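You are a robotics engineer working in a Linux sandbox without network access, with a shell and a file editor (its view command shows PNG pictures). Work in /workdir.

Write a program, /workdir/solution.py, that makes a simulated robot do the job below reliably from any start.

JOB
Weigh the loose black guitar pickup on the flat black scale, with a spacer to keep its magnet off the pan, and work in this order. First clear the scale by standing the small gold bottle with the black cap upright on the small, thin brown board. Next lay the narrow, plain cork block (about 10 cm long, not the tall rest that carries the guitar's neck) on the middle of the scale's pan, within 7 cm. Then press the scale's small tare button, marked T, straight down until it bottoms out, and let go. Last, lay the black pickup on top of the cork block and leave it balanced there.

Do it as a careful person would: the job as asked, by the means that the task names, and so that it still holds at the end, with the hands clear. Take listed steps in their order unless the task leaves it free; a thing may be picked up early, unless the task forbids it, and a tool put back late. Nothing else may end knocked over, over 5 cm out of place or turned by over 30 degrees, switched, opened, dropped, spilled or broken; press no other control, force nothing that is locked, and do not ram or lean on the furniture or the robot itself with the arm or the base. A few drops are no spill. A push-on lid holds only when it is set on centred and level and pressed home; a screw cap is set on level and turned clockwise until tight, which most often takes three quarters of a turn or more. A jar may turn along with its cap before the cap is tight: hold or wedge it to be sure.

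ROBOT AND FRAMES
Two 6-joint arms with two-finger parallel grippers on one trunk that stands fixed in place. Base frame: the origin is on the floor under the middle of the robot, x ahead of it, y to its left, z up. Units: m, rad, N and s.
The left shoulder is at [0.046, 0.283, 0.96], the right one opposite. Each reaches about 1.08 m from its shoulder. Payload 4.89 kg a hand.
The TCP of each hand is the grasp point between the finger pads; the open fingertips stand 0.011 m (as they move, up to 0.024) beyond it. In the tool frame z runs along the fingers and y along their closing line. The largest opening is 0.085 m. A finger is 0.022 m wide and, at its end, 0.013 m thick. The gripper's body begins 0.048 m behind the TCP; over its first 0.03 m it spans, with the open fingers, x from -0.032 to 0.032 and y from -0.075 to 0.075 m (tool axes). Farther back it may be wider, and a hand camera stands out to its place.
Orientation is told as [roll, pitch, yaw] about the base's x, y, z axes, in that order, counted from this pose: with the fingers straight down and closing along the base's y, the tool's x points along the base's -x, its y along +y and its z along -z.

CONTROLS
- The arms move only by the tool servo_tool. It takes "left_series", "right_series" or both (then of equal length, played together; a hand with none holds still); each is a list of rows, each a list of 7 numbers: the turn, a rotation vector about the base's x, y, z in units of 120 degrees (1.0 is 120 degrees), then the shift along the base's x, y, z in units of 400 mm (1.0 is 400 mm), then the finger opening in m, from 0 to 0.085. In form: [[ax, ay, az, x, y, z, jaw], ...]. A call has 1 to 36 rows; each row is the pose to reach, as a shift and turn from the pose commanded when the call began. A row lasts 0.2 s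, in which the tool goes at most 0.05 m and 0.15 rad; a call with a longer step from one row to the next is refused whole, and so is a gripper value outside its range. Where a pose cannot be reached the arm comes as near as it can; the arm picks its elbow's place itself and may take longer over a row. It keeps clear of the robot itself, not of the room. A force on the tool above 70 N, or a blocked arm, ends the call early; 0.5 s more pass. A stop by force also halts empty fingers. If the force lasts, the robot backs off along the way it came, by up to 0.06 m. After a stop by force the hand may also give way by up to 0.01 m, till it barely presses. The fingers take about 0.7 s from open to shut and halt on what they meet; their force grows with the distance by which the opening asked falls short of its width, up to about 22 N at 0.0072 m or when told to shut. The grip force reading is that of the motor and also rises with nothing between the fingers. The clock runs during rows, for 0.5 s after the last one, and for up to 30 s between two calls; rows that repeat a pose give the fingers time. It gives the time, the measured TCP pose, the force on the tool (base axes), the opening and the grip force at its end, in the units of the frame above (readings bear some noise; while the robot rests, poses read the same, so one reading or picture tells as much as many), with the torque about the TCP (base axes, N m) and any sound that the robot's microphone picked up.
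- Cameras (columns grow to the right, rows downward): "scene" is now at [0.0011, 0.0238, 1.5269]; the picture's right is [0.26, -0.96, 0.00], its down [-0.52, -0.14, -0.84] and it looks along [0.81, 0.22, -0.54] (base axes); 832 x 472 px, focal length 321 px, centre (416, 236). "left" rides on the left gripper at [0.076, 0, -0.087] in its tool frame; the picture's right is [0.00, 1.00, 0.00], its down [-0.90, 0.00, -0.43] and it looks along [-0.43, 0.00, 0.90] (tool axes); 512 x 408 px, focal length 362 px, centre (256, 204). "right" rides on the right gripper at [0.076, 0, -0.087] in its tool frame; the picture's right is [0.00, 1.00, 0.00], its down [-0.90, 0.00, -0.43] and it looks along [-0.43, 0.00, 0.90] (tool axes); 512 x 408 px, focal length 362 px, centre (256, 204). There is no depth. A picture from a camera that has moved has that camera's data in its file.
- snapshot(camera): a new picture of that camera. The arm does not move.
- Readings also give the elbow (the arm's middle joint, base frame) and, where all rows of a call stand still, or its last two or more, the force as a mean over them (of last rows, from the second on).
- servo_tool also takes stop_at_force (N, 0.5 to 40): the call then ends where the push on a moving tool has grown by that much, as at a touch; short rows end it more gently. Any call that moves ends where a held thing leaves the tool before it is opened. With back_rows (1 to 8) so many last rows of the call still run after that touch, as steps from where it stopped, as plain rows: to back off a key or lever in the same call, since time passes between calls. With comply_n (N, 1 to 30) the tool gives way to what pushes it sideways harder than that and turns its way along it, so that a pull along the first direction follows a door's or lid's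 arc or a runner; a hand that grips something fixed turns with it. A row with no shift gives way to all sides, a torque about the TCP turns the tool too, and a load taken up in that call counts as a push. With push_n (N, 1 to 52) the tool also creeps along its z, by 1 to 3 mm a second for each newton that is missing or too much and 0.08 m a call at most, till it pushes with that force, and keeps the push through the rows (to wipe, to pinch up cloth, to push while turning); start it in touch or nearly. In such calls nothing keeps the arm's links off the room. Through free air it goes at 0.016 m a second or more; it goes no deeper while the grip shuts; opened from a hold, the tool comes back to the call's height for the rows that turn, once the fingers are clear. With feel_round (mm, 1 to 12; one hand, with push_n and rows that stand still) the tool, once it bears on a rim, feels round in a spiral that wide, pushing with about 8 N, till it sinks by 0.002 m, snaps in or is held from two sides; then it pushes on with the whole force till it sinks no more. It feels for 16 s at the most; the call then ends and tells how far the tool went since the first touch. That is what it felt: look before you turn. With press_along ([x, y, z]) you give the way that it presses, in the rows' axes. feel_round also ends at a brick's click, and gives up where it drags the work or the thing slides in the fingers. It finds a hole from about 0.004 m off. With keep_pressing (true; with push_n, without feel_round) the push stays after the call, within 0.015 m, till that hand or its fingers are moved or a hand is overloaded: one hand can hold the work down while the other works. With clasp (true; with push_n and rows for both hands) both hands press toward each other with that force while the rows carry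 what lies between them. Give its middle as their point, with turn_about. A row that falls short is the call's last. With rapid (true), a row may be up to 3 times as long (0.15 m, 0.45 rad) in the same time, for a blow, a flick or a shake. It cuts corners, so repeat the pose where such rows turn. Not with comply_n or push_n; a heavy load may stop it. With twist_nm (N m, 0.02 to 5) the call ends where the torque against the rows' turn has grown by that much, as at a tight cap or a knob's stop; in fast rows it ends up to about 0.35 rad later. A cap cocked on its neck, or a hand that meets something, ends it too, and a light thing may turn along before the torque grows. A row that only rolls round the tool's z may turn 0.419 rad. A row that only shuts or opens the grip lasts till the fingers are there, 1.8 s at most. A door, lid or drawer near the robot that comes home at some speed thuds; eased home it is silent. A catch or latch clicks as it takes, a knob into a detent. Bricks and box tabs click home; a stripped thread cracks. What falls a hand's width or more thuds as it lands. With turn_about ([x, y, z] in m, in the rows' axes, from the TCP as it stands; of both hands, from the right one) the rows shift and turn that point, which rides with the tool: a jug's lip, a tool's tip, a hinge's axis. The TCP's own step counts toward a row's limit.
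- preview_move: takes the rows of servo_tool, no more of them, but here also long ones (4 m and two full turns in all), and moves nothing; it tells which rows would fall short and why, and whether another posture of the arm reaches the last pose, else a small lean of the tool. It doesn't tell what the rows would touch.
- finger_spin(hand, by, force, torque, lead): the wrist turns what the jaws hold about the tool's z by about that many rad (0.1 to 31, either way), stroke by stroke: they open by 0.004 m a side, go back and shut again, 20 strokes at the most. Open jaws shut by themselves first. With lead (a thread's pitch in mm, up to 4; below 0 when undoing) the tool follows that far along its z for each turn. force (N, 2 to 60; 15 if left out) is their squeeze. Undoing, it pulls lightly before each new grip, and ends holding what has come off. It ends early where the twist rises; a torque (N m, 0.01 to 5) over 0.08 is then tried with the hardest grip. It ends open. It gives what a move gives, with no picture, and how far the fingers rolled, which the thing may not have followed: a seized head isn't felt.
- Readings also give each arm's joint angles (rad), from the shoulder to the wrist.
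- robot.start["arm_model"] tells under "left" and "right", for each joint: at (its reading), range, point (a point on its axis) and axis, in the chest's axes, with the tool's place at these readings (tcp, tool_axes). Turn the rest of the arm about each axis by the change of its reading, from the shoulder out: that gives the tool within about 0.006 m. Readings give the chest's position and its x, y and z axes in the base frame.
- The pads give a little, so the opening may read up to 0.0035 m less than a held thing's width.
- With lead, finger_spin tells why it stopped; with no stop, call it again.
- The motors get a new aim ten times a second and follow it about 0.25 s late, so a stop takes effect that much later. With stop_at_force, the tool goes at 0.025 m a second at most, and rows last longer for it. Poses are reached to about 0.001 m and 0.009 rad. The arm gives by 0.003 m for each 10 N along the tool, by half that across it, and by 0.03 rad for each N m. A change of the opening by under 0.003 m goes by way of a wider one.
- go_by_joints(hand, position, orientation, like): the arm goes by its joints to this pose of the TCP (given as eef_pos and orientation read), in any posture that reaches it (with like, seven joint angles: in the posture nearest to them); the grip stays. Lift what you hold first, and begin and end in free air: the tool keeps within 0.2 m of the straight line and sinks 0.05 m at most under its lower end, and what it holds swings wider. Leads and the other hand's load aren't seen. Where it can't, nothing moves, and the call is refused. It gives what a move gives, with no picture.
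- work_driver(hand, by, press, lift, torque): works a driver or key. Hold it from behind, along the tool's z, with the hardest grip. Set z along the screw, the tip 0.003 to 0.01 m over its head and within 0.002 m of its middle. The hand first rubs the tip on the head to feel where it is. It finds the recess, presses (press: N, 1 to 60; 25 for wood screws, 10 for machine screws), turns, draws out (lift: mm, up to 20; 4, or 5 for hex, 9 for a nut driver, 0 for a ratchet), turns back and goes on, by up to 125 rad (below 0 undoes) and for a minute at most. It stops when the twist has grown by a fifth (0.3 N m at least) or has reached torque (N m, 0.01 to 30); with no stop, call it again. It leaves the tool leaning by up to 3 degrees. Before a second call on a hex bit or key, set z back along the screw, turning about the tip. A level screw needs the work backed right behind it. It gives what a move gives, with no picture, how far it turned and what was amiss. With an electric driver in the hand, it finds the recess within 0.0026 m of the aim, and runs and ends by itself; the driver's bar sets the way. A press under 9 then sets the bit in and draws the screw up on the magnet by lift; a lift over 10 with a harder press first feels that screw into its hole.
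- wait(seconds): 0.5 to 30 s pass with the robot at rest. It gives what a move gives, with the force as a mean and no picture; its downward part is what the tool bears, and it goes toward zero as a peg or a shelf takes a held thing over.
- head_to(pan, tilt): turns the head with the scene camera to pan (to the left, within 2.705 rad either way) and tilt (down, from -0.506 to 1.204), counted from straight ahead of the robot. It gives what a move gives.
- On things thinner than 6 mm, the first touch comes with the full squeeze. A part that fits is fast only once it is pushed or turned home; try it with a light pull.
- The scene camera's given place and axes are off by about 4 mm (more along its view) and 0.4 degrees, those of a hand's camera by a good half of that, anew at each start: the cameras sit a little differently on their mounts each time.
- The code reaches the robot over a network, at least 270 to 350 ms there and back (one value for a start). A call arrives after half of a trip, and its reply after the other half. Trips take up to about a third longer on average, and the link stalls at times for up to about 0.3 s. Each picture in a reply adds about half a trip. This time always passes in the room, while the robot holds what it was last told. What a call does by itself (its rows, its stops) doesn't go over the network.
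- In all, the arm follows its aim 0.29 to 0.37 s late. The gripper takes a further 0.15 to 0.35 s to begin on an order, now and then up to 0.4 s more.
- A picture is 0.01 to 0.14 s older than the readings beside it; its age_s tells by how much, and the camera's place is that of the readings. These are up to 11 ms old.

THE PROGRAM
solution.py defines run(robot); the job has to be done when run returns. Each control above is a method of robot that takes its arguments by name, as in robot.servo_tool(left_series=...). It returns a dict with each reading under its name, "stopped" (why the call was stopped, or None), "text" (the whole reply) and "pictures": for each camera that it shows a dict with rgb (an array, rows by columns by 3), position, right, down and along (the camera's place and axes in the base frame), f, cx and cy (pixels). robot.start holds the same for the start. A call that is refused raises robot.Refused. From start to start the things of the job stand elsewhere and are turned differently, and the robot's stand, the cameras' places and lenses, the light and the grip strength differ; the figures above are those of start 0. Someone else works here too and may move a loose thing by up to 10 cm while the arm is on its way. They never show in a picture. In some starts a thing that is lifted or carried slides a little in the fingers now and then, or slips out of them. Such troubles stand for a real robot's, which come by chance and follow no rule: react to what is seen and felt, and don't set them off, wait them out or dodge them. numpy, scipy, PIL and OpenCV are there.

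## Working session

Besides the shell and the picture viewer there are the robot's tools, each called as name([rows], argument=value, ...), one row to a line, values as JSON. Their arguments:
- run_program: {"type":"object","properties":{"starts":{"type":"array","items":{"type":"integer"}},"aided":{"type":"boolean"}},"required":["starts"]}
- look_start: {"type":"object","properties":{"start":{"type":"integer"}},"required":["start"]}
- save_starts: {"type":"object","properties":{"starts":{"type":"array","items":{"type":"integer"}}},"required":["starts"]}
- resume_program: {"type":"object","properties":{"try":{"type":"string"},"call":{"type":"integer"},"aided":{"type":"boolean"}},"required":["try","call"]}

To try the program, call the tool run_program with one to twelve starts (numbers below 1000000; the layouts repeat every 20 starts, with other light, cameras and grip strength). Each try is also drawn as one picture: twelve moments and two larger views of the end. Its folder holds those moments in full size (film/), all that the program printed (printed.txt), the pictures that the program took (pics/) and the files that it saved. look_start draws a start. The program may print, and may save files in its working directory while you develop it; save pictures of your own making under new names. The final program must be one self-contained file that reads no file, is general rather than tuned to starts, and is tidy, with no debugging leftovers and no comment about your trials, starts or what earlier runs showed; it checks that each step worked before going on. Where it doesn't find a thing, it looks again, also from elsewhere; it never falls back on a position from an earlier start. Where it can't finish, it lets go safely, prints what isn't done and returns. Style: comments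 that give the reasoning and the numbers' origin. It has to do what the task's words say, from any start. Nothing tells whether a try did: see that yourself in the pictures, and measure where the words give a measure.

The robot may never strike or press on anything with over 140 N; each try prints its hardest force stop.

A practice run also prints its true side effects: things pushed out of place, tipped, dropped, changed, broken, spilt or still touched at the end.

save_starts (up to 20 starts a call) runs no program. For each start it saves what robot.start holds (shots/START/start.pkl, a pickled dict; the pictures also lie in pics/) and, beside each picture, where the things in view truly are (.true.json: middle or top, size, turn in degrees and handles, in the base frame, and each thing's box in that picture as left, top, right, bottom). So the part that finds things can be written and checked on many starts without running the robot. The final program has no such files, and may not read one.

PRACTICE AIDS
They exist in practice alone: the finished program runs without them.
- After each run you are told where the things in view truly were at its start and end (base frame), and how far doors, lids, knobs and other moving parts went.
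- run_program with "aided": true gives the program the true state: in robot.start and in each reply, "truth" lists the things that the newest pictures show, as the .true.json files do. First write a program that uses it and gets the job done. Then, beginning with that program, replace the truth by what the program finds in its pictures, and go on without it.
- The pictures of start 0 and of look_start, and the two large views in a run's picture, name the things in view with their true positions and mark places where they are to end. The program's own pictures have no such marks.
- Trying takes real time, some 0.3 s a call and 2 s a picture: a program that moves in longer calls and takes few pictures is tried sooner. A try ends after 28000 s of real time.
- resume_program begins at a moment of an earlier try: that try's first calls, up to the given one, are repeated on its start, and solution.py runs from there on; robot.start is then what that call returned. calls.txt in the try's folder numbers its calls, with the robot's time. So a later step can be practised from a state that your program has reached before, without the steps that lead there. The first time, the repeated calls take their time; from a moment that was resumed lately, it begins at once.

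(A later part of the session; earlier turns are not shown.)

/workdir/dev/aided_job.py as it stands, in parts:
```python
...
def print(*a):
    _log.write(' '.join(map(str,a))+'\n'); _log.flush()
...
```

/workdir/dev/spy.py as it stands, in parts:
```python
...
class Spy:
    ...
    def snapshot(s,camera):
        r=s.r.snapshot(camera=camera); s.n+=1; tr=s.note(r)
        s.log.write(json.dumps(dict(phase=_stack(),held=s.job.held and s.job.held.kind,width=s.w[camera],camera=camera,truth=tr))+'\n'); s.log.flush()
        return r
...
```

```bash
cd /workdir && cat dev/p1_vision.py
```

```text
# ------------------------------------------------------------------ what the things look like

BINS = 12  # edge directions, 15 degrees apart
COLOURS = ("dark", "pale", "dot", "gold", "brass", "label", "wood", "plain", "shade", "board", "not board")
SPOKES = [yawed(a)[:, 0] for a in deg(np.arange(0, 390, 30))]  # a round body as twelve flat faces


class Model:
    """Sample points on a thing's edges and on its coloured patches, in its own frame.

    An edge is (group, start, end, the normals of its two faces, whether it shows as a crease),
    a patch is (colour, point, normal).
    """

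    def __init__(self, edges, patches, spacing):
        samples = []
        for group, start, end, one, other, crease in edges:
            count = max(1, round(np.linalg.norm(end - start) / spacing))
            stride = (end - start) / count
            # The corners are rounded, so a tenth is left out at either end.
            samples += [(start + stride * (0.1 * count + 0.8 * (k + 0.5)), stride, one, other, crease, group)
                        for k in range(count)]
        self.edge_points, self.edge_strides, self.one_face, self.other_face, self.crease, groups = (
            np.array(column, np.float32) for column in zip(*samples))
        self.edge_groups = (groups[:, None] == np.unique(groups)).astype(np.float32)
        self.patch_points, self.patch_normals = (np.array([p[k] for p in patches], np.float32) for k in (1, 2))
        self.colour = np.array([COLOURS.index(p[0]) for p in patches])
        self.patch_groups = (self.colour[:, None] == np.unique(self.colour)).astype(np.float32)


def block_edges(levels, shortest):
    """Edges of the convex body over centred rectangles, each given as (half length, half width, z)."""
    hull = ConvexHull([p for x, y, z in levels for p in itertools.product((-x, x), (-y, y), (z,))])
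    for group, (i, j) in enumerate(itertools.combinations(range(len(hull.simplices)), 2)):
        ends = hull.points[np.intersect1d(hull.simplices[i], hull.simplices[j])]
        one, other = hull.equations[[i, j], :3]
        if len(ends) == 2 and one @ other < 0.99 and np.linalg.norm(ends[1] - ends[0]) > shortest:
            yield group, *ends, one, other, one @ other < 0.5


def round_edges(walls, rings):
    """Edges of a turned body: walls are (radius, low z, high z), rings (radius, z, which end they close or 0)."""
    for a, b in zip(SPOKES, SPOKES[1:]):
        before, after = yawed(deg(-15)) @ a, yawed(deg(15)) @ a
        for group, (radius, low, high) in enumerate(walls):
            yield group, radius * a + low * UP, radius * a + high * UP, before, after, False
        for group, (radius, z, end) in enumerate(rings, len(walls)):
            yield group, radius * a + z * UP, radius * b + z * UP, after, end * UP if end else after, True


def flat(colour, xs, ys, zs, normal=UP):
    """Patches on a flat face."""
    return [(colour, point, normal) for point in itertools.product(xs, ys, zs)]


def band(colour, radius, z, slope=0.0):
    """Patches all round a turned body."""
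    return [(colour, radius * a + z * UP, a * np.cos(slope) + UP * np.sin(slope)) for a in SPOKES[1:]]


# Measured on the things themselves, less their rounded edges.
COVER = [(0.0395, 0.018, 0.010), (0.043, 0.0195, -0.002), (0.057, 0.005, -0.002)]
METAL_BASE = [(0.0385, 0.016, -0.002), (0.0385, 0.016, -0.010)]
MODELS = {
    "scale": Model(block_edges([(0.109, 0.084, 0.009), (0.110, 0.085, -0.006)], 0.03),
                   flat("dark", (-0.095, -0.03, 0.03, 0.095), (-0.072, 0.072), (0.009,))
                   + flat("pale", (-0.095, -0.077), (-0.027, 0.027), (0.009,))  # the display
                   + flat("dark", (-0.086,), (-0.038, 0.038), (0.009,)), 0.025),
    "board": Model(block_edges([(0.040, 0.025, 0.003), (0.040, 0.025, -0.003)], 0.03),
                   flat("board", (-0.033, 0, 0.033), (-0.018, 0, 0.018), (0.003,))
                   + flat("not board", (-0.049, 0.049), (-0.016, 0, 0.016), (-0.003,))
                   + flat("not board", (-0.028, 0, 0.028), (-0.034, 0.034), (-0.003,)), 0.014),
    "cork": Model(block_edges([(0.0445, 0.0178, 0.0185), (0.0445, 0.0178, -0.0185)], 0.03),
                  flat("plain", (-0.034, -0.012, 0.012, 0.034), (-0.008, 0.008), (0.019,))
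                  + [p for s in (-1, 1) for p in flat("shade", (0.045 * s,), (-0.009, 0.009), (0,), (s, 0, 0))
                     + flat("shade", (-0.03, 0, 0.03), (0.018 * s,), (0,), (0, s, 0))], 0.014),
    # From above only its black cover shows, with two ears and a row of six screws.
    "pickup": Model(block_edges(COVER, 0.014),
                    flat("dark", (-0.033, -0.011, 0.011, 0.033), (-0.013, 0.013), (0.010,))
                    + flat("dark", (-0.049, 0.049), (0,), (-0.002,))
                    + flat("dot", np.linspace(-0.026, 0.026, 6), (0,), (0.010,)), 0.014),
    "bottle": Model(round_edges([(0.016, -0.034, 0.005), (0.0095, 0.022, 0.035)],
                                [(0.015, -0.036, -1), (0.016, 0.003, 0), (0.0095, 0.017, 0), (0.009, 0.036, 1)]),
                    band("gold", 0.0152, 0.008, 0.4) + band("gold", 0.0125, 0.013, 0.8)
                    + band("label", 0.016, -0.001) + band("label", 0.016, -0.024)
                    + band("dark", 0.0095, 0.028) + flat("dark", (-0.004, 0.004), (-0.004, 0.004), (0.036,)), 0.018),
}
# Rolled onto its side or its back, the pickup also shows its metal base and the two brass tabs on that.
PICKUP_ROLLED = Model(
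    [*block_edges(COVER, 0.014), *((-1 - group, *edge) for group, *edge in block_edges(METAL_BASE, 0.014)
                                   if max(edge[0][2], edge[1][2]) < -0.009)],
    flat("dark", (-0.033, -0.011, 0.011, 0.033), (-0.013, 0.013), (0.010,))
    + flat("dot", np.linspace(-0.026, 0.026, 6), (0,), (0.010,))
    + flat("dark", (-0.03, -0.01, 0.01, 0.03), (0.019,), (0.004,), (0, 1, 0))
    + flat("pale", (-0.033, -0.022, 0.022, 0.033), (0.016,), (-0.007,), (0, 1, 0))
    + flat("dark", (-0.048, 0.048), (0,), (-0.002,), -UP)
    + flat("pale", (-0.032, -0.011, 0.011, 0.032), (-0.009, 0.009), (-0.010,), -UP)
    + [p for normal in (UP, -UP, (0, 1, 0)) for p in flat("brass", (-0.01, 0.01), (0.026,), (-0.0095,), normal)], 0.014)


# ------------------------------------------------------------------ pictures

def blurred(image, sigma):
    return cv2.GaussianBlur(image, (0, 0), sigma)


def ramp(value, low, high):
    """0 at low and 1 at high, whichever of them is the greater."""
    return np.clip((value - low) / (high - low), 0, 1)


def tones(rgb, floor):
    """Lightness, redness and yellowness as logarithms, so that exposure and colour cast are mere offsets.

    The floor, in grey levels, keeps the grain of dark parts from being blown up.
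    """
    red, green, blue = cv2.split(np.log(rgb + floor))
    return (red + green + blue) / 3, red - green, green - blue


def edge_maps(rgb):
    """For each direction, how clearly an edge runs that way (0 to 1); and how spot-like each pixel is."""
    # Hue counts for more than lightness: it parts cork and board from the bench, and shadows leave it alone.
    slopes = [(cv2.Sobel(tone, -1, 1, 0) * weight / 8, cv2.Sobel(tone, -1, 0, 1) * weight / 8)
              for tone, weight in zip(tones(rgb, 15), (1, 4, 1.5))]
    xx, xy, yy = (blurred(sum(s[i] * s[j] for s in slopes), 0.7) for i, j in ((0, 0), (0, 1), (1, 1)))
    turns = np.arange(BINS, dtype=np.float32) * np.pi / BINS
    along = np.sqrt(np.abs([xx * c * c + 2 * xy * c * s + yy * s * s for c, s in zip(np.cos(turns), np.sin(turns))]))
    strength = np.maximum(np.roll(along, BINS // 2, axis=0) - 1.5 * along, 0)  # much change across, little along
    # Measured against the strongest edge nearby, faint and bold edges count alike; 0.02 is the wood's grain.
    return strength / (0.02 + cv2.dilate(strength.max(axis=0), np.ones((5, 5)))), along.min(axis=0)


def colour_maps(rgb, edges, spots, per_metre):
    """How well each pixel fits each of COLOURS (0 to 1).

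    Tones count from those of the bench's wood in the same picture, which takes out light and camera.
    Each ramp spans the gap between the tones measured on that part and on its surroundings.
    """
    light, red, yellow = tones(rgb, 6)
    wood = (red > 0.2) & (yellow > 0.2) & (light > 3.6)  # warm and not dark; if too little shows, its usual tones serve
    light, red, yellow = (tone - (np.median(tone[wood]) if wood.mean() > 0.1 else usual)
                          for tone, usual in ((light, 4.76), (red, 0.37), (yellow, 0.44)))
    woody = ramp(red, -0.2, -0.12) * ramp(yellow, -0.25, -0.15)
    bare = woody * ramp(yellow, 0.35, 0.2)
    grey = ramp(red, -0.08, -0.16) * ramp(yellow, -0.1, -0.22)
    # The board is a little less red than the wood within some 6 cm of it.
    total, share = (blurred(cv2.resize(m, (64, 51), interpolation=cv2.INTER_AREA), 0.06 * per_metre * 64 / red.shape[1])
                    for m in (bare * red, bare))
    board = bare * ramp(cv2.resize(total / (share + 1e-3), red.shape[::-1]) - red, 0.0, 0.04)
    # The cork has the bench's colour, but no grain that runs one way.
    grain = np.hypot(blurred(edges[0] - edges[6], 3), blurred(edges[3] - edges[9], 3))
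    maps = {"dark": grey * (1 - 0.3 * ramp(light, -0.3, 0.1)),  # glare makes black things bright
            "pale": grey * ramp(light, -0.5, -0.1),
            "dot": ramp(cv2.dilate(spots, np.ones((3, 3))), 0.02, 0.08),
            "gold": ramp(yellow, 0.15, 0.4),
            "brass": ramp(yellow, -0.15, 0.0),
            "label": ramp(red, 0.0, -0.06) * ramp(yellow, 0.15, 0.0) * ramp(light, -1.5, -0.9),
            "wood": bare,
            "plain": bare * (1 - 0.8 * ramp(grain, 0.07, 0.14)),
            "shade": woody * ramp(light, 0.0, -0.3),
            "board": board, "not board": 1 - board}
    return np.array([maps[name] for name in COLOURS], np.float32)


def agreement(evidence, weight, seen, unseen, groups):
    """Geometric mean over groups of samples, so that one good edge cannot make up for a missing one."""
    total = weight @ groups
    means = ((evidence * seen + unseen * (1 - seen)) * weight) @ groups / (total + 1e-9)
    total = np.sqrt(total)
    return np.exp((total * np.log(means + 0.05)).sum(axis=1) / (total.sum(axis=1) + 1e-9)) - 0.05


class View:
    """A hand camera's picture, prepared for matching models against it."""

    def __init__(self, picture):
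        self.position = np.array(picture["position"])
        self.axes = np.column_stack([picture[k] for k in ("right", "down", "along")])
        distance = (self.position[2] - BENCH - 0.04) / max(0.5, -self.axes[2, 2])
        zoom = min(1.0, distance / picture["f"] / 0.0006)  # detail under 0.6 mm is only texture
        rgb = cv2.resize(np.asarray(picture["rgb"], np.float32), None, fx=zoom, fy=zoom, interpolation=cv2.INTER_AREA)
        # Well-lit wood reaches 80 to 200 grey levels; an underexposed picture is brought up to that.
        rgb *= max(1.0, 80 / (np.percentile(rgb.mean(axis=2), 95) + 1))
        self.f, self.middle = picture["f"] * zoom, np.array([picture["cx"], picture["cy"]]) * zoom - 0.5
        self.grey = rgb.mean(axis=2)
        self.free = np.zeros_like(self.grey)  # 1 where nothing known blocks the view
        self.free[3:-3, 3:-3] = 1
        edges, spots = edge_maps(blurred(rgb, 0.7))
        colours = colour_maps(blurred(rgb, 1.0), edges, spots, self.f / distance)
        self.wood = colours[COLOURS.index("wood")]
        # The coarse maps forgive 3.5 mm, half a step of the search, and the fine ones 1 mm.
        self.levels = []
        for slack in (0.0035, 0.001):
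            radius = slack * self.f / distance
            disc = cv2.getStructuringElement(cv2.MORPH_ELLIPSE, (2 * round(radius) + 1,) * 2)
            self.levels.append([np.array([blurred(cv2.dilate(m, disc), 0.3 + radius / 2) for m in edges]),
                                np.array([blurred(m, 0.3 + radius / 2) for m in colours])])

    def pixels(self, points):
        local = (np.asarray(points) - self.position) @ self.axes
        return self.middle + self.f * local[..., :2] / np.maximum(local[..., 2:], 0.01)

    def shows(self, points):
        """Which points are in the picture and seen from steeply enough above to tell their place."""
        pixels, rays = self.pixels(points), self.position - points
        steep = rays[..., 2] > np.sin(deg(35)) * np.linalg.norm(rays, axis=-1)
        return steep & ((pixels > 0) & (pixels < self.free.shape[::-1])).all(axis=-1)

    def sample(self, image, points):
        return cv2.remap(image, self.pixels(points).astype(np.float32), None, cv2.INTER_LINEAR)

    def without(self, bodies, margin=2):
        """This view with whatever lies behind some convex bodies counted as unseen."""
        view = copy.copy(self)
        view.free = self.free.copy()
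        for points in bodies:
            outline = cv2.convexHull(np.round(self.pixels(points)).astype(np.int32))
            cv2.fillConvexPoly(view.free, outline, 0)
            cv2.polylines(view.free, [outline], True, 0, 2 * margin + 1)
        return view

    def match(self, kind, centres, axes, fine, unseen):
        """Score many poses of a thing, with a value for its unseen parts; also gives the share of its edges in view."""
        model = PICKUP_ROLLED if kind == "pickup" and axes[0, 2, 2] < 0.5 else MODELS[kind]
        free, (edges, colours) = self.free, self.levels[fine]
        turn = (self.axes.T @ axes).astype(np.float32)
        shift = ((centres - self.position) @ self.axes).astype(np.float32).T[..., None]
        distance = np.linalg.norm(shift, axis=0)

        def turned(vectors):
            return np.moveaxis(turn @ vectors.T, -2, 0)

        def placed(points):
            x, y, z = place = turned(points) + shift
            scale = np.float32(self.f) / np.maximum(z, 0.01)
            column = np.clip(x * scale + np.float32(self.middle[0] + 0.5), 0, free.shape[1] - 1).astype(np.int32)
            row = np.clip(y * scale + np.float32(self.middle[1] + 0.5), 0, free.shape[0] - 1).astype(np.int32)
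            return place, row * free.shape[1] + column

        def facing(normals, place):
            x, y, z = turned(normals)
            return (x * place[0] + y * place[1] + z * place[2]) / -distance

        place, pixel = placed(model.edge_points)
        dx, dy, dz = turned(model.edge_strides)
        right, down = dx - place[0] * dz / place[2], dy - place[1] * dz / place[2]
        direction = (np.arctan2(down, right) * (BINS / np.pi) + (BINS + 0.5)).astype(np.int32) % BINS
        # An edge shows as an outline, where just one of its faces is turned to the camera,
        # or as a crease, which fades as a face gets too slanted to part it from the outline.
        one, other = facing(model.one_face, place), facing(model.other_face, place)
        weight = np.hypot(right, down) * ((one * other < 0) + model.crease * ramp(np.minimum(one, other), 0.05, 0.35))
        seen = free.take(pixel)
        shape = agreement(edges.take(direction * free.size + pixel), weight, seen, unseen, model.edge_groups)
        shown = (weight * seen).sum(axis=1) / (weight.sum(axis=1) + 1e-9)

        place, pixel = placed(model.patch_points)
        weight = ramp(facing(model.patch_normals, place), 0.1, 0.4)
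        evidence = colours.take(model.colour * free.size + pixel)
        return shape * agreement(evidence, weight, free.take(pixel), unseen, model.patch_groups), shown

    def refine(self, thing, unseen):
        """Climb in x, y and yaw, by ever smaller steps, to the best match near a pose."""
        steps = grid(*[(0, -1, 1)] * 3).reshape(-1, 3)
        for size, fine in ((0.0025, False), (0.0015, True), (0.0006, True)):
            shifts = size * steps * [1, 1, 0]
            turns = np.array([yawed(k * size / (thing.size.max() / 2)) for k in steps[:, 2]])
            for _ in range(4):
                centres, axes = thing.centre + shifts, turns @ thing.axes
                scores, shown = self.match(thing.kind, centres, axes, fine, unseen)
                best = scores.argmax()
                thing = Thing(thing.kind, centres[best], axes[best], scores[best], shown[best])
                if best == 0:
                    break
        return thing

    def search(self, kind, batches, unseen):
        """The six best distinct matches among batches of poses (centres, axes), refined."""
        guesses, kept = [], []
        for centres, axes in batches:
            scores, _ = self.match(kind, centres, axes, False, unseen)
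            axes = np.broadcast_to(axes, (len(centres), 3, 3))
            guesses += [Thing(kind, centres[i], axes[i], scores[i]) for i in np.argsort(-scores)[:5]]
        for guess in sorted(guesses, key=lambda g: -g.score):
            if len(kept) < 6 and all(guess.off(other) > 0.01 for other in kept):
                kept.append(guess)
        return [self.refine(guess, unseen) for guess in kept]

    def reads_zero(self, scale):
        """Whether the display shows "0 g"; None if it cannot be read."""
        strip = scale.at(DISPLAY + grid(np.arange(-20, 21), np.arange(-40, 41), [0])[:, :, 0] / 1000)
        patch = self.sample(self.grey, strip)  # 1 mm a pixel
        # The lit window is 26 x 62 mm; it is sought within the error of the scale's pose.
        window = cv2.copyMakeBorder(np.ones((25, 61), np.float32), 2, 2, 2, 2, cv2.BORDER_CONSTANT)
        _, fit, _, (left, top) = cv2.minMaxLoc(cv2.matchTemplate(patch, window, cv2.TM_CCOEFF_NORMED))
        inside = patch[top + 5:top + 24, left + 5:left + 60]
        inked = np.flatnonzero((inside < 0.7 * np.percentile(inside, 80)).sum(axis=0) >= 2)
        if fit < 0.6 or not len(inked) or not self.sample(self.free, strip).all():
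            return None
        return bool(np.ptp(inked) < 36)  # "0 g" is 30 mm wide, two digits make it 43 mm
```

```bash
cd /workdir && cat dev/p1b_bench.py; cat dev/spy.py; cat dev/sum.py; ls
```

```text
# ------------------------------------------------------------------ what is where

# From the bottom up: a thing can lie on those before it and be hidden by those after it.
KINDS = ("scale", "board", "cork", "pickup", "bottle")
LOOSE = KINDS[2:]
# A thing in full view scores 0.5 to 0.85. These limits lie above what wood grain and clutter reach.
SURE = {"scale": 0.30, "board": 0.43, "cork": 0.45, "pickup": 0.45, "bottle": 0.28}
# What a hidden part of a model counts for: little when seeking a thing, and about as much as
# a good match when only asking whether the picture speaks against its known place.
DOUBT, TRUST = 0.2, 0.7
STILL_THERE = 0.33  # a wholly hidden thing scores TRUST squared, a missing one under 0.25
CLUTTER = BENCH + 0.085  # the guitar is the tallest thing next to the bare strip of the bench


def attitudes(kind):
    """The ways in which a thing rests level, in steps that the coarse match bridges."""
    if kind == "scale":
        return [yawed(a) for a in deg(np.arange(-45, 46, 5))]
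    if kind == "bottle":
        return [np.eye(3)] + [yawed(a) @ pitched(deg(90)) for a in deg(np.arange(0, 360, 15))]
    return [yawed(a) for a in deg(np.arange(0, 180, 10))]


# Rolled about its length, the pickup rests on the rims of base and cover, on the cover's tapered side or on its back.
ROLLED = [yawed(a) @ pitched(roll) @ yawed(deg(90)) for roll in deg([61, 98, 180]) for a in deg(np.arange(0, 360, 10))]


class Bench:
    """Where the things are, and where the bare strip of wood in front of the cluttered mat runs."""

    def __init__(self):
        self.things = {}
        self.last_place = {}
        self.lost = {}  # the known pose of a thing that a picture has spoken against
        self.hunches = {}  # for a lost thing, the best match on the strip that fell short of SURE
        self.handled = set()  # things that have been in a hand, and so may lie askew
        self.faint = set()  # things that match poorly where they lie
        self.front = self.back = None

    def note(self, thing):
        self.things[thing.kind], self.last_place[thing.kind] = thing, thing.centre
        self.hunches.pop(thing.kind, None)
        self.lost.pop(thing.kind, None)

    def disturb(self, kind, place):
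        """A hand has left a thing near a place; how it lies there is for a picture to tell."""
        self.things.pop(kind, None)
        self.last_place[kind] = place
        self.handled.add(kind)
        self.faint.discard(kind)

    def columns(self, without):
        """The obstacles on the strip: all things but one, and the tare button, which must not be brushed."""
        columns = [thing.column for kind, thing in self.things.items() if kind != without]
        if "scale" in self.things:
            button = self.things["scale"].at(BUTTON)
            columns.append(Column(button[:2], 0.0, np.array([0.008, 0.008]), button[2] + 0.002))
        return columns

    def mat(self, inset=0.0):
        """All that lies behind the strip, as one obstacle."""
        return Column(np.array([self.back + inset + 1, 0]), 0.0, np.array([1.0, 2.0]), CLUTTER)

    def carriers(self, kind):
        """Columns of the things that this one can lie on."""
        return [self.things[k].column for k in KINDS[:min(3, KINDS.index(kind))] if k in self.things and kind in LOOSE]

    def ground(self, kind, points):
        """The height at which a thing with its middle over these points would rest."""
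        height = np.full(points.shape[:-1], BENCH)
        for column in self.carriers(kind):
            height = np.where(column.gap(points) < 0, np.maximum(height, column.top), height)
        return height

    def find_strip(self, view):
        """The strip is the longest run of lines across the picture that have wood on them."""
        xs = np.arange(0.4, 1.1, 0.002)
        points = grid(xs, np.arange(-0.8, 0.8, 0.01), [BENCH])[:, :, 0]
        seen = view.sample(view.free, points)
        # Wood on 15 % of a line is enough, as the scale and the things cover much of the rest.
        wooden = (view.sample(view.wood, points) * seen).sum(axis=1) > 0.15 * seen.sum(axis=1) + 1
        runs = np.flatnonzero(np.diff(np.r_[False, wooden, False])).reshape(-1, 2)
        first, end = max(runs, key=np.ptp, default=(0, 1))
        if xs[end - 1] - xs[first] > SIZE["scale"][0]:
            # The bench's front face passes for some 2 cm more of its top.
            self.front, self.back = xs[first] + 0.02, xs[end - 1]

    def places(self, view, kind):
        """Points 6 mm apart on the ground in view: the strip and the mat's edge."""
        places = grid(np.arange(self.front, self.back + 0.06, 0.006), np.arange(-0.9, 0.9, 0.006), [0.0]).reshape(-1, 3)
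        places[:, 2] = self.ground(kind, places)
        return places[view.shows(places + SIZE[kind][2] / 2 * UP)]

    def level_poses(self, kind, places, ways):
        """For each way to rest, a batch of poses that covers the places."""
        for axes in ways if len(places) else ():
            yield places + np.abs(axes[2]) @ SIZE[kind] / 2 * UP, axes[None]

    def propped_poses(self, kind, places):
        """With its middle beyond the edge of another, a thing rests on that edge and on its own far end."""
        half = np.array(SIZE[kind]) / 2
        for column in self.carriers(kind):
            local, gap, step = column.local(places), column.gap(places), column.top - places[:, 2]
            side = np.eye(2)[(np.abs(local) - column.half).argmax(axis=1)]
            outward = (np.sign(local) * side) @ yawed(column.yaw)[:, :2].T
            for axes in attitudes(kind):
                extent = np.abs(outward @ axes) @ half
                # Steeper than 35 degrees, a slope of 0.7, it would slide off.
                props = (gap > 0) & (gap < extent) & (step > 0) & (step < 0.7 * (gap + extent))
                if props.any():
                    tilt = np.arctan2(step, gap + extent)[props, None]
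                    turns = Rotation.from_rotvec(np.cross(UP, outward[props]) * tilt).as_matrix()
                    height = extent[props, None] * np.sin(tilt) + np.abs(axes[2]) @ half * np.cos(tilt)
                    yield places[props] + height * UP, turns @ axes

    def possible(self, thing):
        """False for a pose that reaches into another thing by more than the 6 mm that the two may be off."""
        points = thing.at(MODELS[thing.kind].edge_points)
        return all(column.room(points) > -0.006 for column in self.carriers(thing.kind))

    def seek(self, view, kind):
        """The best match for a thing anywhere in a view, or None."""
        places = self.places(view, kind)
        found = view.search(kind, self.level_poses(kind, places, attitudes(kind)), DOUBT)
        if kind in self.handled:
            # After a fall it may lie askew nearby. Propped poses fit more easily by chance, so they count a tenth less.
            near = places[np.linalg.norm(places - self.last_place[kind], axis=1) < 0.2]
            near = near[(near[:, 0] > self.front + 0.02) & (near[:, 0] < self.back - 0.02)]
            found += [replace(t, score=0.9 * t.score) for t in view.search(kind, self.propped_poses(kind, near), DOUBT)]
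            found = list(filter(self.possible, found))
            # Glare on the cover can pass for the metal base, so rolled poses come last.
            if kind == "pickup" and all(thing.score < SURE[kind] for thing in found):
                found += filter(self.possible, view.search(kind, self.level_poses(kind, near, ROLLED), DOUBT))
        return max(found, key=lambda thing: thing.score, default=None)

    def update(self, view, kind):
        """Confirm, move or forget a thing. True if the picture shows it."""
        above = LOOSE[max(0, KINDS.index(kind) - 1):]
        view = view.without(self.things[other].surface() for other in above if other in self.things)
        old, bar = self.things.pop(kind, None), SURE[kind]
        if old:
            same = view.refine(old, TRUST)
            if same.score > (STILL_THERE / 2 if kind in self.faint else STILL_THERE):
                # Less than half of the edges do not fix a pose better than it was known.
                self.note(same if same.shown > 0.5 else replace(old, shown=same.shown))
                bar = max(bar, self.things[kind].score)
        if bar < SURE[kind] + 0.18:  # else nothing could fit much better
            best = self.seek(view, kind)
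            if best and best.score > bar:
                if kind in self.lost and self.lost[kind].off(best) < 0.015:
                    self.faint.add(kind)  # it had not gone, but hardly shows from some sides
                self.note(best)
            elif best and kind not in self.things and best.centre[0] < self.back:
                self.hunches[kind] = max(self.hunches.get(kind, best), best, key=lambda thing: thing.score)
        if old and kind not in self.things:
            self.lost[kind] = old
        return kind in self.things and self.things[kind].shown > 0.5

    def update_all(self, view):
        """Things met before from the top down, as they hide others; then lost ones from the bottom up."""
        if self.front is None:
            self.find_strip(view)
        if self.front is not None:
            for kind in [k for k in reversed(KINDS) if k in self.last_place]:
                self.update(view, kind)
            for kind in KINDS:
                if kind not in self.things:
                    self.update(view, kind)

# ---- dev wrapper
import json,zlib,sys as _sys,time as _time,traceback as _tb
_log=open('log.txt','w')
def _p(*a):
    _log.write(' '.join(map(str,a))+'\n'); _log.flush()
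_NAMES={'gold touch-up bottle':'bottle','fibreboard offcut':'board','cork block':'cork','black spare pickup':'pickup','parts scale pan':'scale'}
def _stack():
    f=_sys._getframe(2); out=[]
    while f:
        if f.f_code.co_name not in('run','_run','<module>','servo','go','w') and 'solution' in f.f_code.co_filename+'solution' and type(f.f_locals.get('self')).__name__ in('Job','Arm'): out.append(f.f_code.co_name)
        f=f.f_back
    return '/'.join(out[::-1][-3:])
class Spy:
    def __init__(s,robot):
        s.r=robot; s.start=robot.start; s.Refused=robot.Refused; s.T={}; s.raw={}; s.log=open('truth.jsonl','w'); s.note(robot.start); s.cmd={h:np.array(robot.start[h+'_eef_pos']) for h in('left','right')}; s.n=0; s.w={'left':.085,'right':.085}
        s.rng=np.random.default_rng(zlib.crc32(robot.start['pictures']['left']['rgb'].tobytes())); s.drops=dict(DROPS)
    def note(s,r):
        tr=r.get('truth') or []
        if isinstance(tr,dict): tr=tr['things']
        for t in tr:
            k=_NAMES.get(t['name'])
            if not k: continue
            c=np.array(t.get('centre',t.get('top'))); R=yawed(deg(t['yaw']))
            if k=='scale': R=yawed(deg(t['yaw']+90)); c=c-R@PAN_MIDDLE
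            if k=='board': R=yawed(deg(t['yaw']+16))
            if k=='pickup': c=c+R@[0,0.005*np.cos(deg(t['tilt'])),0]
            if k=='bottle':
                a=yawed(deg(t['yaw']-90))[:,0] if t['tilt']>45 else UP
                R=yawed(np.arctan2(a[1],a[0]))@pitched(np.arccos(a[2])); c=c+.005*a
            o=s.T.get(k)
            if o is not None and (np.linalg.norm(o.centre-c)>.003): _p('      truth',k,np.round(c,3),t.get('yaw'),t.get('tilt'))
            s.T[k]=Thing(k,c,R); s.raw[k]=t
        return tr
    def servo_tool(s,**kw):
        key=[k for k in kw if k.endswith('_series')][0]; rows=kw[key]; h=key[:-7]; st=_stack(); held=s.job.held
        if DROP_ROWS in(-1,-2) and st.endswith('follow') and held and s.drops.get(held.kind,0)>0 and not getattr(s,'busy',0):
            s.drops[held.kind]-=1; s.busy=1; r=s.nasty(held); s.busy=0; return r
        if DROP_ROWS>0 and st.endswith('follow') and held and s.drops.get(held.kind,0)>0 and len(rows)>4 and s.rng.random()<len(rows)/DROP_ROWS:
            s.drops[held.kind]-=1; k=int(s.rng.integers(1,len(rows)-1)); w=min(.085,s.w[h]+.03)
            rows=[list(x) for x in rows[:k+3]]
            for x in rows[k:]: x[6]=w
            _p('FORCED DROP',held.kind,k); s.r.servo_tool(**{key:rows}); s.r.servo_tool(**{key:[[0,0,0,0,0,z,w] for z in (.08,.16)]})
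            r=s.r.servo_tool(**{key:[[0]*7]}); r['stopped']='the held thing left the tool'; s.cmd[h]=np.array(r[h+'_eef_pos']); s.n+=3; s.w[h]=r[h+'_width']; return r
        r=s.r.servo_tool(**kw); s.n+=1; s.w[h]=r[h+'_width']
        s.cmd[h]=s.cmd[h]+.4*np.array(rows[-1][3:6]); e=np.round(1000*(r[h+'_eef_pos']-s.cmd[h]),1)
        if r['stopped'] or 'push_n' in kw: s.cmd[h]=np.array(r[h+'_eef_pos'])-[0,0,.0005*kw.get('push_n',0)]
        heard=[l[:90] for l in r['text'].split('\n') if 'heard' in l or 'short' in l]
        _p('  #%d'%s.n,st,h[0],r['t'],len(rows),np.round(r[h+'_eef_pos'],3),np.round(np.degrees(r[h+'_orientation'])),'w',r[h+'_width'],e,'F%.0f/%.0f'%(np.linalg.norm(r[h+'_force']),r[h+'_force'][2]),(r['stopped'] or '')[:75],heard or '')
        if 'left the tool' in (r['stopped'] or ''): _p('NATURAL DROP',held and held.kind)
        return r
    def nasty(s,held):
        j=s.job; arm=j.arm; U=s.rng.uniform; sc=j.things['scale']; k=held.kind; q=arm.q
        for _ in range(200):
            if k=='pickup' and U()<.4: c=j.things['cork']; p=c.at([U(-.07,.07),U(-.035,.035),.019+.023]); yaw=c.yaw+U(-.5,.5)
            elif k=='bottle':
                b=j.things[s.rng.choice(['cork','board','scale'])]; p=b.at([*(b.size[:2]/2+.02)*U(-1,1,2),b.size[2]/2+.023]); yaw=U(-3,3)
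                if p[1]<sc.centre[1] or not sc.centre[0]-.06<p[0]<sc.centre[0]+.09: continue
            else: p=sc.at([U(-.05,.07),(.085+U(-.02,.05))*(1 if k=='cork' else -1),.009+U(.02,.05)]); yaw=U(-3,3)
            if DROP_ROWS==-2 and k!='bottle':
                p=sc.at([U(-.03,.05),(.085+U(-.002,.027))*(1 if k=='cork' else -1),.009+U(.015,.03)]); yaw=sc.yaw+U(-.15,.15)
                if k=='pickup' and U()<.8: c=j.things['cork']; p=c.at([U(-.02,.02),U(.017,.035)*s.rng.choice([-1,1]),.019+.015]); yaw=c.yaw+U(-.15,.15)
            cost,end=j.planner.placing(arm,q,held,s.w[arm.side],Goal(p,[yaw,yaw+np.pi],UP))
            if end is not None: break
        _p('FORCED DROP',k,np.round(p,3),round(np.degrees(yaw)))
        top=lambda x:pose([x[0],x[1],1.0],x[3],x[4])
        arm.go(top(q),top(end),end,step=.03); w=min(.085,s.w[arm.side]+.03); key=arm.side+'_series'
        s.r.servo_tool(**{key:[[0]*6+[w]]*2}); s.r.servo_tool(**{key:[[0,0,0,0,0,z,w] for z in (.08,.16)]})
        r=s.r.servo_tool(**{key:[[0]*7]}); r['stopped']='the held thing left the tool'; s.cmd[arm.side]=np.array(r[arm.side+'_eef_pos']); s.n+=3; s.w[arm.side]=r[arm.side+'_width']; return r
    def snapshot(s,camera):
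        r=s.r.snapshot(camera=camera); s.n+=1; tr=s.note(r)
        s.log.write(json.dumps(dict(phase=_stack(),held=s.job.held and s.job.held.kind,width=s.w[camera],camera=camera,truth=tr))+'\n'); s.log.flush()
        return r
def _fmt(t,spy):
    T=spy.T.get(t.kind); e=''
    if T is not None: e=' e%.0f'%(1000*t.off(T))+('!!' if t.off(T)>.009 else '')
    return '%s(%.3f %.3f %.3f y%.0f t%.0f s%.2f v%.1f%s)'%(t.kind,*t.centre,np.degrees(t.yaw),np.degrees(t.tilt),t.score,t.shown,e)
_run=run
def run(robot):
    spy=Spy(robot)
    def hook(cls,name,after,before=None):
        f=getattr(cls,name)
        def w(self,*a,**k):
            if before: before(self,*a)
            r=f(self,*a,**k); after(self,r,*a); return r
        setattr(cls,name,w)
    hook(Job,'__init__',lambda j,r,*a:setattr(spy,'job',j))
    hook(Bench,'update_all',lambda b,r,v:_p('    see #%d'%spy.n,' '.join(_fmt(t,spy) for t in b.things.values() if t.shown>.1),'MISSING',[k for k in KINDS if k not in b.things]))
    hook(Bench,'update',lambda b,r,v,k:_sys._getframe(2).f_code.co_name!='update_all' and _p('    see #%d'%spy.n,_fmt(b.things[k],spy) if k in b.things else k+' LOST'))
    hook(Job,'grasp',lambda j,r,*a:_p('  grasped',r),lambda j,k,g,gr:_p('GRASP',k,gr.arm.side,np.round(gr.q[:3],3),np.round(np.degrees(gr.q[3:])),round(gr.opening,3),round(gr.cost,2),'to',np.round(g.point,3)))
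    hook(Job,'nudge',lambda *a:0,lambda j,t:_p('NUDGE',_fmt(t,spy)))
    hook(Job,'lay_aside',lambda j,r,*a:_p('ASIDE',r))
    hook(Job,'tare',lambda j,r:_p('TARE',j.tared))
    _follow=Job.follow
    def follow(j,route,width):
        k=j.held.kind
        if route: _p('   route',k,'z',' '.join('%.0f'%(1000*(carried(j.held,q).foot-BENCH)) for q in route),'x %.3f..%.3f'%(min(q[0] for q in route),max(q[0] for q in route)))
        if DROP_ROWS==-3 and route and spy.drops.get(k,0)>0 and spy.rng.random()<.7:
            spy.drops[k]-=1; z=np.array([carried(j.held,q).foot-BENCH for q in route]); p=z**2*(1+2*(np.arange(len(z))>len(z)-4)); i=1+spy.rng.choice(len(z),p=p/p.sum())
            if not _follow(j,route[:i],width): return False
            j.arm.fingers(width+.003); j.arm.fingers(0); _p('FORCED SLIDE',k,i,'of',len(z),'height %.0f'%(1000*z[i-1]),'width',j.arm.read('width'))
            if j.arm.read('width')<EMPTY: return False
            return _follow(j,route[i:],width) if route[i:] else j.arm.holds(width)
        return _follow(j,route,width)
    Job.follow=follow
    try: _run(spy)
    except Exception: _p(_tb.format_exc()); print('CRASH')
    _p('END',spy.job.open_steps(),'strip',spy.job.bench.front,spy.job.bench.back,'cpu %.0f'%_time.process_time())
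import sys,glob,re
for d in sorted(glob.glob('runs/%s_*'%sys.argv[1]),key=lambda d:int(d.split('start')[1])):
    L=open(d+'/log.txt').read().split('\n'); out=[]
    for l in L:
        n=re.match(r'\s+(?:see )?#(\d+)',l)
        if n: last=n.group(1)
        if l.startswith('GRASP'): out.append('G'+l.split()[1][0]+'@'+last)
        elif 'grasped False' in l: out.append('miss')
        elif l.startswith('FORCED'): out.append('FD')
        elif l.startswith('NATURAL'): out.append('ND!')
        elif l.startswith(('NUDGE','ASIDE')): out.append(l[:5]+'@'+last)
        elif l.startswith('TARE'): out.append('T'+l[5])
        elif '!!' in l: out+=['ERR%s:%s@%s'%(k[:2],e,last) for k,e in re.findall(r'(\w+)\([^)]* e(\d+)!!',l)]
        elif 'need/look_at' in l and '#' in l: out.append('s')
        elif l.startswith('END'): out.append(re.sub(' strip.*cpu',' cpu',l))
        elif 'Error' in l: out.append(l)
    print(d[5:],' '.join(out))
dev
pics
runs
shots
solution.py
start0
```

```bash
cd /workdir && cp solution.py dev/solution_spy_022.py && cat > solution.py <<'E'
def run(robot):
    r = robot.snapshot(camera="right")
    print(sorted(k for k in r)); print(r["text"]); print(r.get("right_width"), r.get("stopped"))
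E
ls runs | tail -12; sed -n 1,200p runs/022_start71/log.txt | grep -n -i -A8 nudge | head -60
```

```text
018_start286
019_start238
020_start286
021_start270
022_start238
022_start270
022_start286
022_start60
022_start63
022_start68
022_start71
022_start74
127:NUDGE pickup(0.727 -0.171 0.870 y12 t0 s0.64 v1.0 e9)
128:  #96 bring/nudge/travel r 222.0 5 [ 0.726 -0.17   0.944] [-0.  0. 10.] w 0.0853 [-0.3  0.4  1.4] F1/0  
129:  #97 bring/nudge/fingers r 224.2 2 [ 0.726 -0.17   0.945] [-0.  0. 10.] w 0.0 [-0.1  1.1  1.8] F1/-0  
130:  #98 bring/nudge r 226.8 10 [ 0.727 -0.168  0.914] [-0.  0. 10.] w 0.0 [ 0.1  2.4 21.2] F2/1 stopped in row 8 (right hand): the force on the tool changed by as much as  
131:  #99 bring/nudge r 229.7 10 [ 0.737 -0.207  0.911] [ 0.  0. 10.] w 0.0 [-0.1 -0.6  0.6] F1/1  
132:  #100 bring/nudge r 231.6 5 [ 0.735 -0.208  0.972] [-0.  0. 10.] w 0.0 [-1.7 -0.3  0.7] F1/-0  
133-  #101 bring/look_at/travel r 233.4 4 [ 0.713 -0.21   1.06 ] [-0. -0. -0.] w 0.0852 [-2.5 -1.   0.4] F1/0  
134-    see #102 pickup(0.728 -0.171 0.870 y14 t0 s0.63 v1.0 e9) cork(0.731 -0.052 0.897 y91 t0 s0.69 v0.8 e2) scale(0.709 -0.051 0.869 y-1 t0 s0.65 v0.5 e1) MISSING []
135-  #103 bring/look_at/travel r 236.6 3 [ 0.704 -0.172  1.059] [-0.  0. -0.] w 0.0852 [-1.8 -1.1 -0.6] F0/-0  
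136-    see #104 pickup(0.727 -0.171 0.870 y12 t0 s0.62 v1.0 e9) cork(0.731 -0.052 0.897 y90 t0 s0.81 v1.0 e2) scale(0.709 -0.051 0.869 y-1 t0 s0.65 v0.5 e1) MISSING []
137:NUDGE pickup(0.727 -0.171 0.870 y12 t0 s0.62 v1.0 e9)
138:  #105 bring/nudge/travel r 241.0 5 [ 0.726 -0.172  0.941] [ 0. -0. 10.] w 0.0852 [-0.7 -1.1 -1.6] F1/-1  
139:  #106 bring/nudge/fingers r 243.4 2 [ 0.726 -0.172  0.942] [ 0. -0. 10.] w 0.0 [-0.9 -1.1 -1.4] F0/0  
140:  #107 bring/nudge r 246.0 10 [ 0.726 -0.172  0.912] [-0.  0. 10.] w 0.0 [-0.1 -1.2 19.5] F1/0 stopped in row 7 (right hand): the force on the tool changed by as much as  
141:  #108 bring/nudge r 249.0 10 [ 0.737 -0.21   0.909] [ 0. -0. 10.] w 0.0 [0.3 0.4 0.4] F1/0  
142:  #109 bring/nudge r 250.9 5 [ 0.736 -0.209  0.968] [-0. -0. 10.] w 0.0 [-1.1  0.9 -0.7] F1/0  
143-  #110 bring/look_at/travel r 252.7 4 [ 0.715 -0.207  1.062] [0. 0. 0.] w 0.0847 [-0.4  2.4  1.8] F1/0  
144-    see #111 pickup(0.727 -0.170 0.870 y12 t0 s0.64 v1.0 e8) cork(0.730 -0.051 0.897 y91 t0 s0.71 v0.8 e2) scale(0.709 -0.051 0.869 y-1 t0 s0.65 v0.5 e1) MISSING []
145-  #112 bring/look_at/travel r 255.8 2 [ 0.705 -0.169  1.06 ] [ 0. -0.  0.] w 0.0847 [-0.7  1.3  0.3] F1/0  
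146-    see #113 pickup(0.727 -0.172 0.870 y12 t0 s0.62 v1.0 e9) cork(0.731 -0.052 0.897 y89 t0 s0.77 v1.0 e2) scale(0.709 -0.051 0.869 y-1 t0 s0.65 v0.5 e1) MISSING []
147:NUDGE pickup(0.727 -0.172 0.870 y12 t0 s0.62 v1.0 e9)
148:  #114 bring/nudge/travel r 260.0 5 [ 0.727 -0.17   0.944] [-0.  0. 10.] w 0.0847 [0.3 1.9 1.2] F1/-0  
149:  #115 bring/nudge/fingers r 262.3 2 [ 0.727 -0.17   0.944] [ 0.  0. 10.] w 0.0002 [0.3 1.9 1.3] F0/-0  
150:  #116 bring/nudge r 264.9 10 [ 0.727 -0.171  0.913] [ 0.  0. 10.] w 0.0002 [ 0.6  0.8 19.9] F1/1 stopped in row 7 (right hand): the force on the tool changed by as much as  
151:  #117 bring/nudge r 267.8 10 [ 0.736 -0.21   0.908] [ 0.  0. 10.] w 0.0002 [-1.1 -0.2 -0.7] F1/-1  
152:  #118 bring/nudge r 269.8 5 [ 0.736 -0.211  0.968] [ 0.  0. 10.] w 0.0002 [-0.2 -1.  -0.5] F1/-0  
153-  #119 bring/look_at/travel r 271.5 4 [ 0.716 -0.21   1.06 ] [-0.  0. -0.] w 0.0854 [0.1 0.6 0.4] F1/-0  
154-    see #120 pickup(0.729 -0.171 0.870 y15 t0 s0.65 v1.0 e9!!) cork(0.731 -0.052 0.897 y90 t0 s0.69 v0.8 e2) scale(0.709 -0.051 0.869 y-1 t0 s0.65 v0.5 e1) MISSING []
155-  #121 bring/look_at/travel r 274.9 2 [ 0.705 -0.171  1.059] [-0.  0. -0.] w 0.0854 [-2.5 -0.2 -1.3] F0/0  
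156-    see #122 pickup(0.727 -0.171 0.870 y12 t0 s0.65 v1.0 e9!!) cork(0.731 -0.052 0.897 y89 t0 s0.79 v1.0 e2) scale(0.709 -0.051 0.869 y-1 t0 s0.65 v0.5 e1) MISSING []
157:NUDGE pickup(0.727 -0.171 0.870 y12 t0 s0.65 v1.0 e9!!)
158:  #123 bring/nudge/travel r 278.5 5 [ 0.726 -0.17   0.942] [-0.  0. 10.] w 0.0854 [-1.7  0.5 -1.5] F1/0  
159:  #124 bring/nudge/fingers r 280.6 2 [ 0.726 -0.17   0.942] [-0.  0. 10.] w 0.0001 [-1.6  0.5 -1.4] F1/0  
160:  #125 bring/nudge r 283.1 10 [ 0.726 -0.171  0.913] [ 0. -0. 10.] w 0.0001 [-1.1 -0.4 19.8] F1/1 stopped in row 7 (right hand): the force on the tool changed by as much as  
161:  #126 bring/nudge r 286.1 10 [ 0.736 -0.21   0.909] [-0. -0. 10.] w 0.0001 [-0.2 -0.2  0.3] F1/1  
162:  #127 bring/nudge r 288.1 5 [ 0.736 -0.21   0.97 ] [-0. -0. 10.] w 0.0001 [-0.3  0.   1.1] F1/-0  
163-  #128 bring/look_at/travel r 289.8 4 [ 0.716 -0.21   1.061] [-0.  0.  0.] w 0.0856 [-0.4 -0.5  1.1] F0/-0  
164-    see #129 pickup(0.728 -0.171 0.870 y14 t0 s0.65 v1.0 e9!!) cork(0.731 -0.051 0.897 y90 t0 s0.67 v0.8 e1) scale(0.709 -0.051 0.869 y-1 t0 s0.65 v0.5 e1) MISSING []
165-  #130 bring/look_at/travel r 292.9 3 [ 0.707 -0.172  1.061] [0. 0. 0.] w 0.0856 [ 0.1 -0.6  1. ] F1/-0  
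166-    see #131 pickup(0.727 -0.171 0.870 y13 t0 s0.64 v1.0 e9!!) cork(0.731 -0.052 0.897 y90 t0 s0.79 v1.0 e2) scale(0.709 -0.051 0.869 y-1 t0 s0.65 v0.5 e1) MISSING []
167:NUDGE pickup(0.727 -0.171 0.870 y13 t0 s0.64 v1.0 e9!!)
168:  #132 bring/nudge/travel r 296.6 5 [ 0.726 -0.171  0.943] [-0.  0. 10.] w 0.0856 [-1.  -0.  -0.4] F0/-0  
169:  #133 bring/nudge/fingers r 299.0 2 [ 0.726 -0.171  0.943] [-0. -0. 10.] w 0.0 [-1.  -0.  -0.2] F1/0  
170:  #134 bring/nudge r 301.5 10 [ 0.727 -0.171  0.913] [ 0. -0. 10.] w 0.0 [ 0.1  0.3 19.8] F1/0 stopped in row 7 (right hand): the force on the tool changed by as much as  
171:  #135 bring/nudge r 304.5 10 [ 0.738 -0.209  0.909] [-0. -0. 10.] w 0.0 [0.2 0.4 0.2] F1/0  
172:  #136 bring/nudge r 306.4 5 [ 0.738 -0.21   0.97 ] [ 0. -0. 10.] w 0.0 [ 0.7 -1.3  1. ] F1/-0  
173-  #137 bring/look_at/travel r 308.2 4 [ 0.718 -0.21   1.06 ] [-0.  0. -0.] w 0.0855 [ 1.4 -0.6  0.5] F1/-0  
174-    see #138 pickup(0.727 -0.171 0.870 y14 t0 s0.66 v1.0 e9) cork(0.731 -0.052 0.897 y90 t0 s0.68 v0.8 e2) scale(0.709 -0.051 0.869 y-1 t0 s0.65 v0.5 e1) MISSING []
175-  #139 bring/look_at/travel r 311.6 3 [ 0.707 -0.172  1.06 ] [-0.  0. -0.] w 0.0855 [ 0.8 -0.4  0.5] F1/-1  
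176-    see #140 pickup(0.727 -0.171 0.870 y12 t0 s0.63 v1.0 e9) cork(0.731 -0.052 0.897 y90 t0 s0.81 v1.0 e2) scale(0.709 -0.051 0.869 y-1 t0 s0.65 v0.5 e1) MISSING []
177:NUDGE pickup(0.727 -0.171 0.870 y12 t0 s0.63 v1.0 e9)
178:  #141 bring/nudge/travel r 315.1 5 [ 0.729 -0.172  0.942] [ 0.  0. 10.] w 0.0855 [ 1.9 -1.  -1.3] F1/0  
179:  #142 bring/nudge/fingers r 317.5 2 [ 0.729 -0.172  0.942] [ 0.  0. 10.] w 0.0 [ 1.8 -0.9 -1.1] F1/-0  
180:  #143 bring/nudge r 320.0 10 [ 0.728 -0.172  0.913] [ 0.  0. 10.] w 0.0 [ 1.  -0.6 19.6] F2/1 stopped in row 7 (right hand): the force on the tool changed by as much as  
181:  #144 bring/nudge r 323.0 10 [ 0.738 -0.21   0.909] [-0.  0. 10.] w 0.0 [-0.4  0.7  0.2] F1/0  
182:  #145 bring/nudge r 325.0 5 [ 0.736 -0.209  0.97 ] [ 0.  0. 10.] w 0.0 [-2.1  0.7  0.7] F1/1  
183-  #146 bring/look_at/travel r 326.7 4 [ 0.714 -0.209  1.059] [-0. -0. -0.] w 0.0851 [-2.1  0.2 -0.6] F1/-0  
184-    see #147 pickup(0.727 -0.170 0.870 y12 t0 s0.64 v1.0 e8) cork(0.731 -0.051 0.897 y91 t0 s0.68 v0.8 e1) scale(0.709 -0.051 0.869 y-1 t0 s0.65 v0.5 e1) MISSING []
185-  #148 bring/look_at/travel r 329.8 3 [ 0.705 -0.168  1.06 ] [ 0.  0. -0.] w 0.0851 [-0.7  1.7 -0.4] F2/-1  
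186-    see #149 pickup(0.727 -0.171 0.870 y12 t0 s0.65 v1.0 e9) cork(0.731 -0.052 0.897 y89 t0 s0.80 v1.0 e2) scale(0.710 -0.051 0.869 y-1 t0 s0.65 v0.5 e1) MISSING []
```

run_program(starts=[0], aided=true)

```text
start 0: the program ran to its end; ended at 1 s after 1 calls; force stops 0; side effects: none; picture: runs/023_start0/film.png
truly, at the start (base frame, m): gold touch-up bottle middle [0.778, 0.0, 0.909], turned -90.0 degrees; fibreboard offcut middle [0.802, 0.328, 0.863], turned -73.0 degrees; cork block middle [0.675, 0.21, 0.879], turned 85.0 degrees; parts scale pan top [0.778, 0.0, 0.878], turned -90.0 degrees; parts scale tare button middle [0.674, -0.055, 0.879], slid to -0.0 (shut 0.0, open 0.002); black spare pickup middle [0.822, -0.212, 0.87], turned 142.0 degrees; gold touch-up bottle cap middle [0.778, 0.0, 0.94], turned -90.0 degrees
truly, at the end (base frame, m): gold touch-up bottle middle [0.778, 0.0, 0.909], turned -90.0 degrees; fibreboard offcut middle [0.802, 0.328, 0.863], turned -73.0 degrees; cork block middle [0.675, 0.21, 0.879], turned 85.0 degrees; parts scale pan top [0.778, 0.0, 0.878], turned -90.0 degrees; parts scale tare button middle [0.674, -0.055, 0.879], slid to -0.0 (shut 0.0, open 0.002); black spare pickup middle [0.822, -0.212, 0.87], turned 142.0 degrees; gold touch-up bottle cap middle [0.778, 0.0, 0.94], turned -90.0 degrees
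truly, parts that move: parts scale tare button slides from 0 (shut) to 2 (open) mm: -0 at the start, -0 to -0 on the way, -0 at the end
['pictures', 'stopped', 'taken', 'text', 'truth']
taken
None None
```

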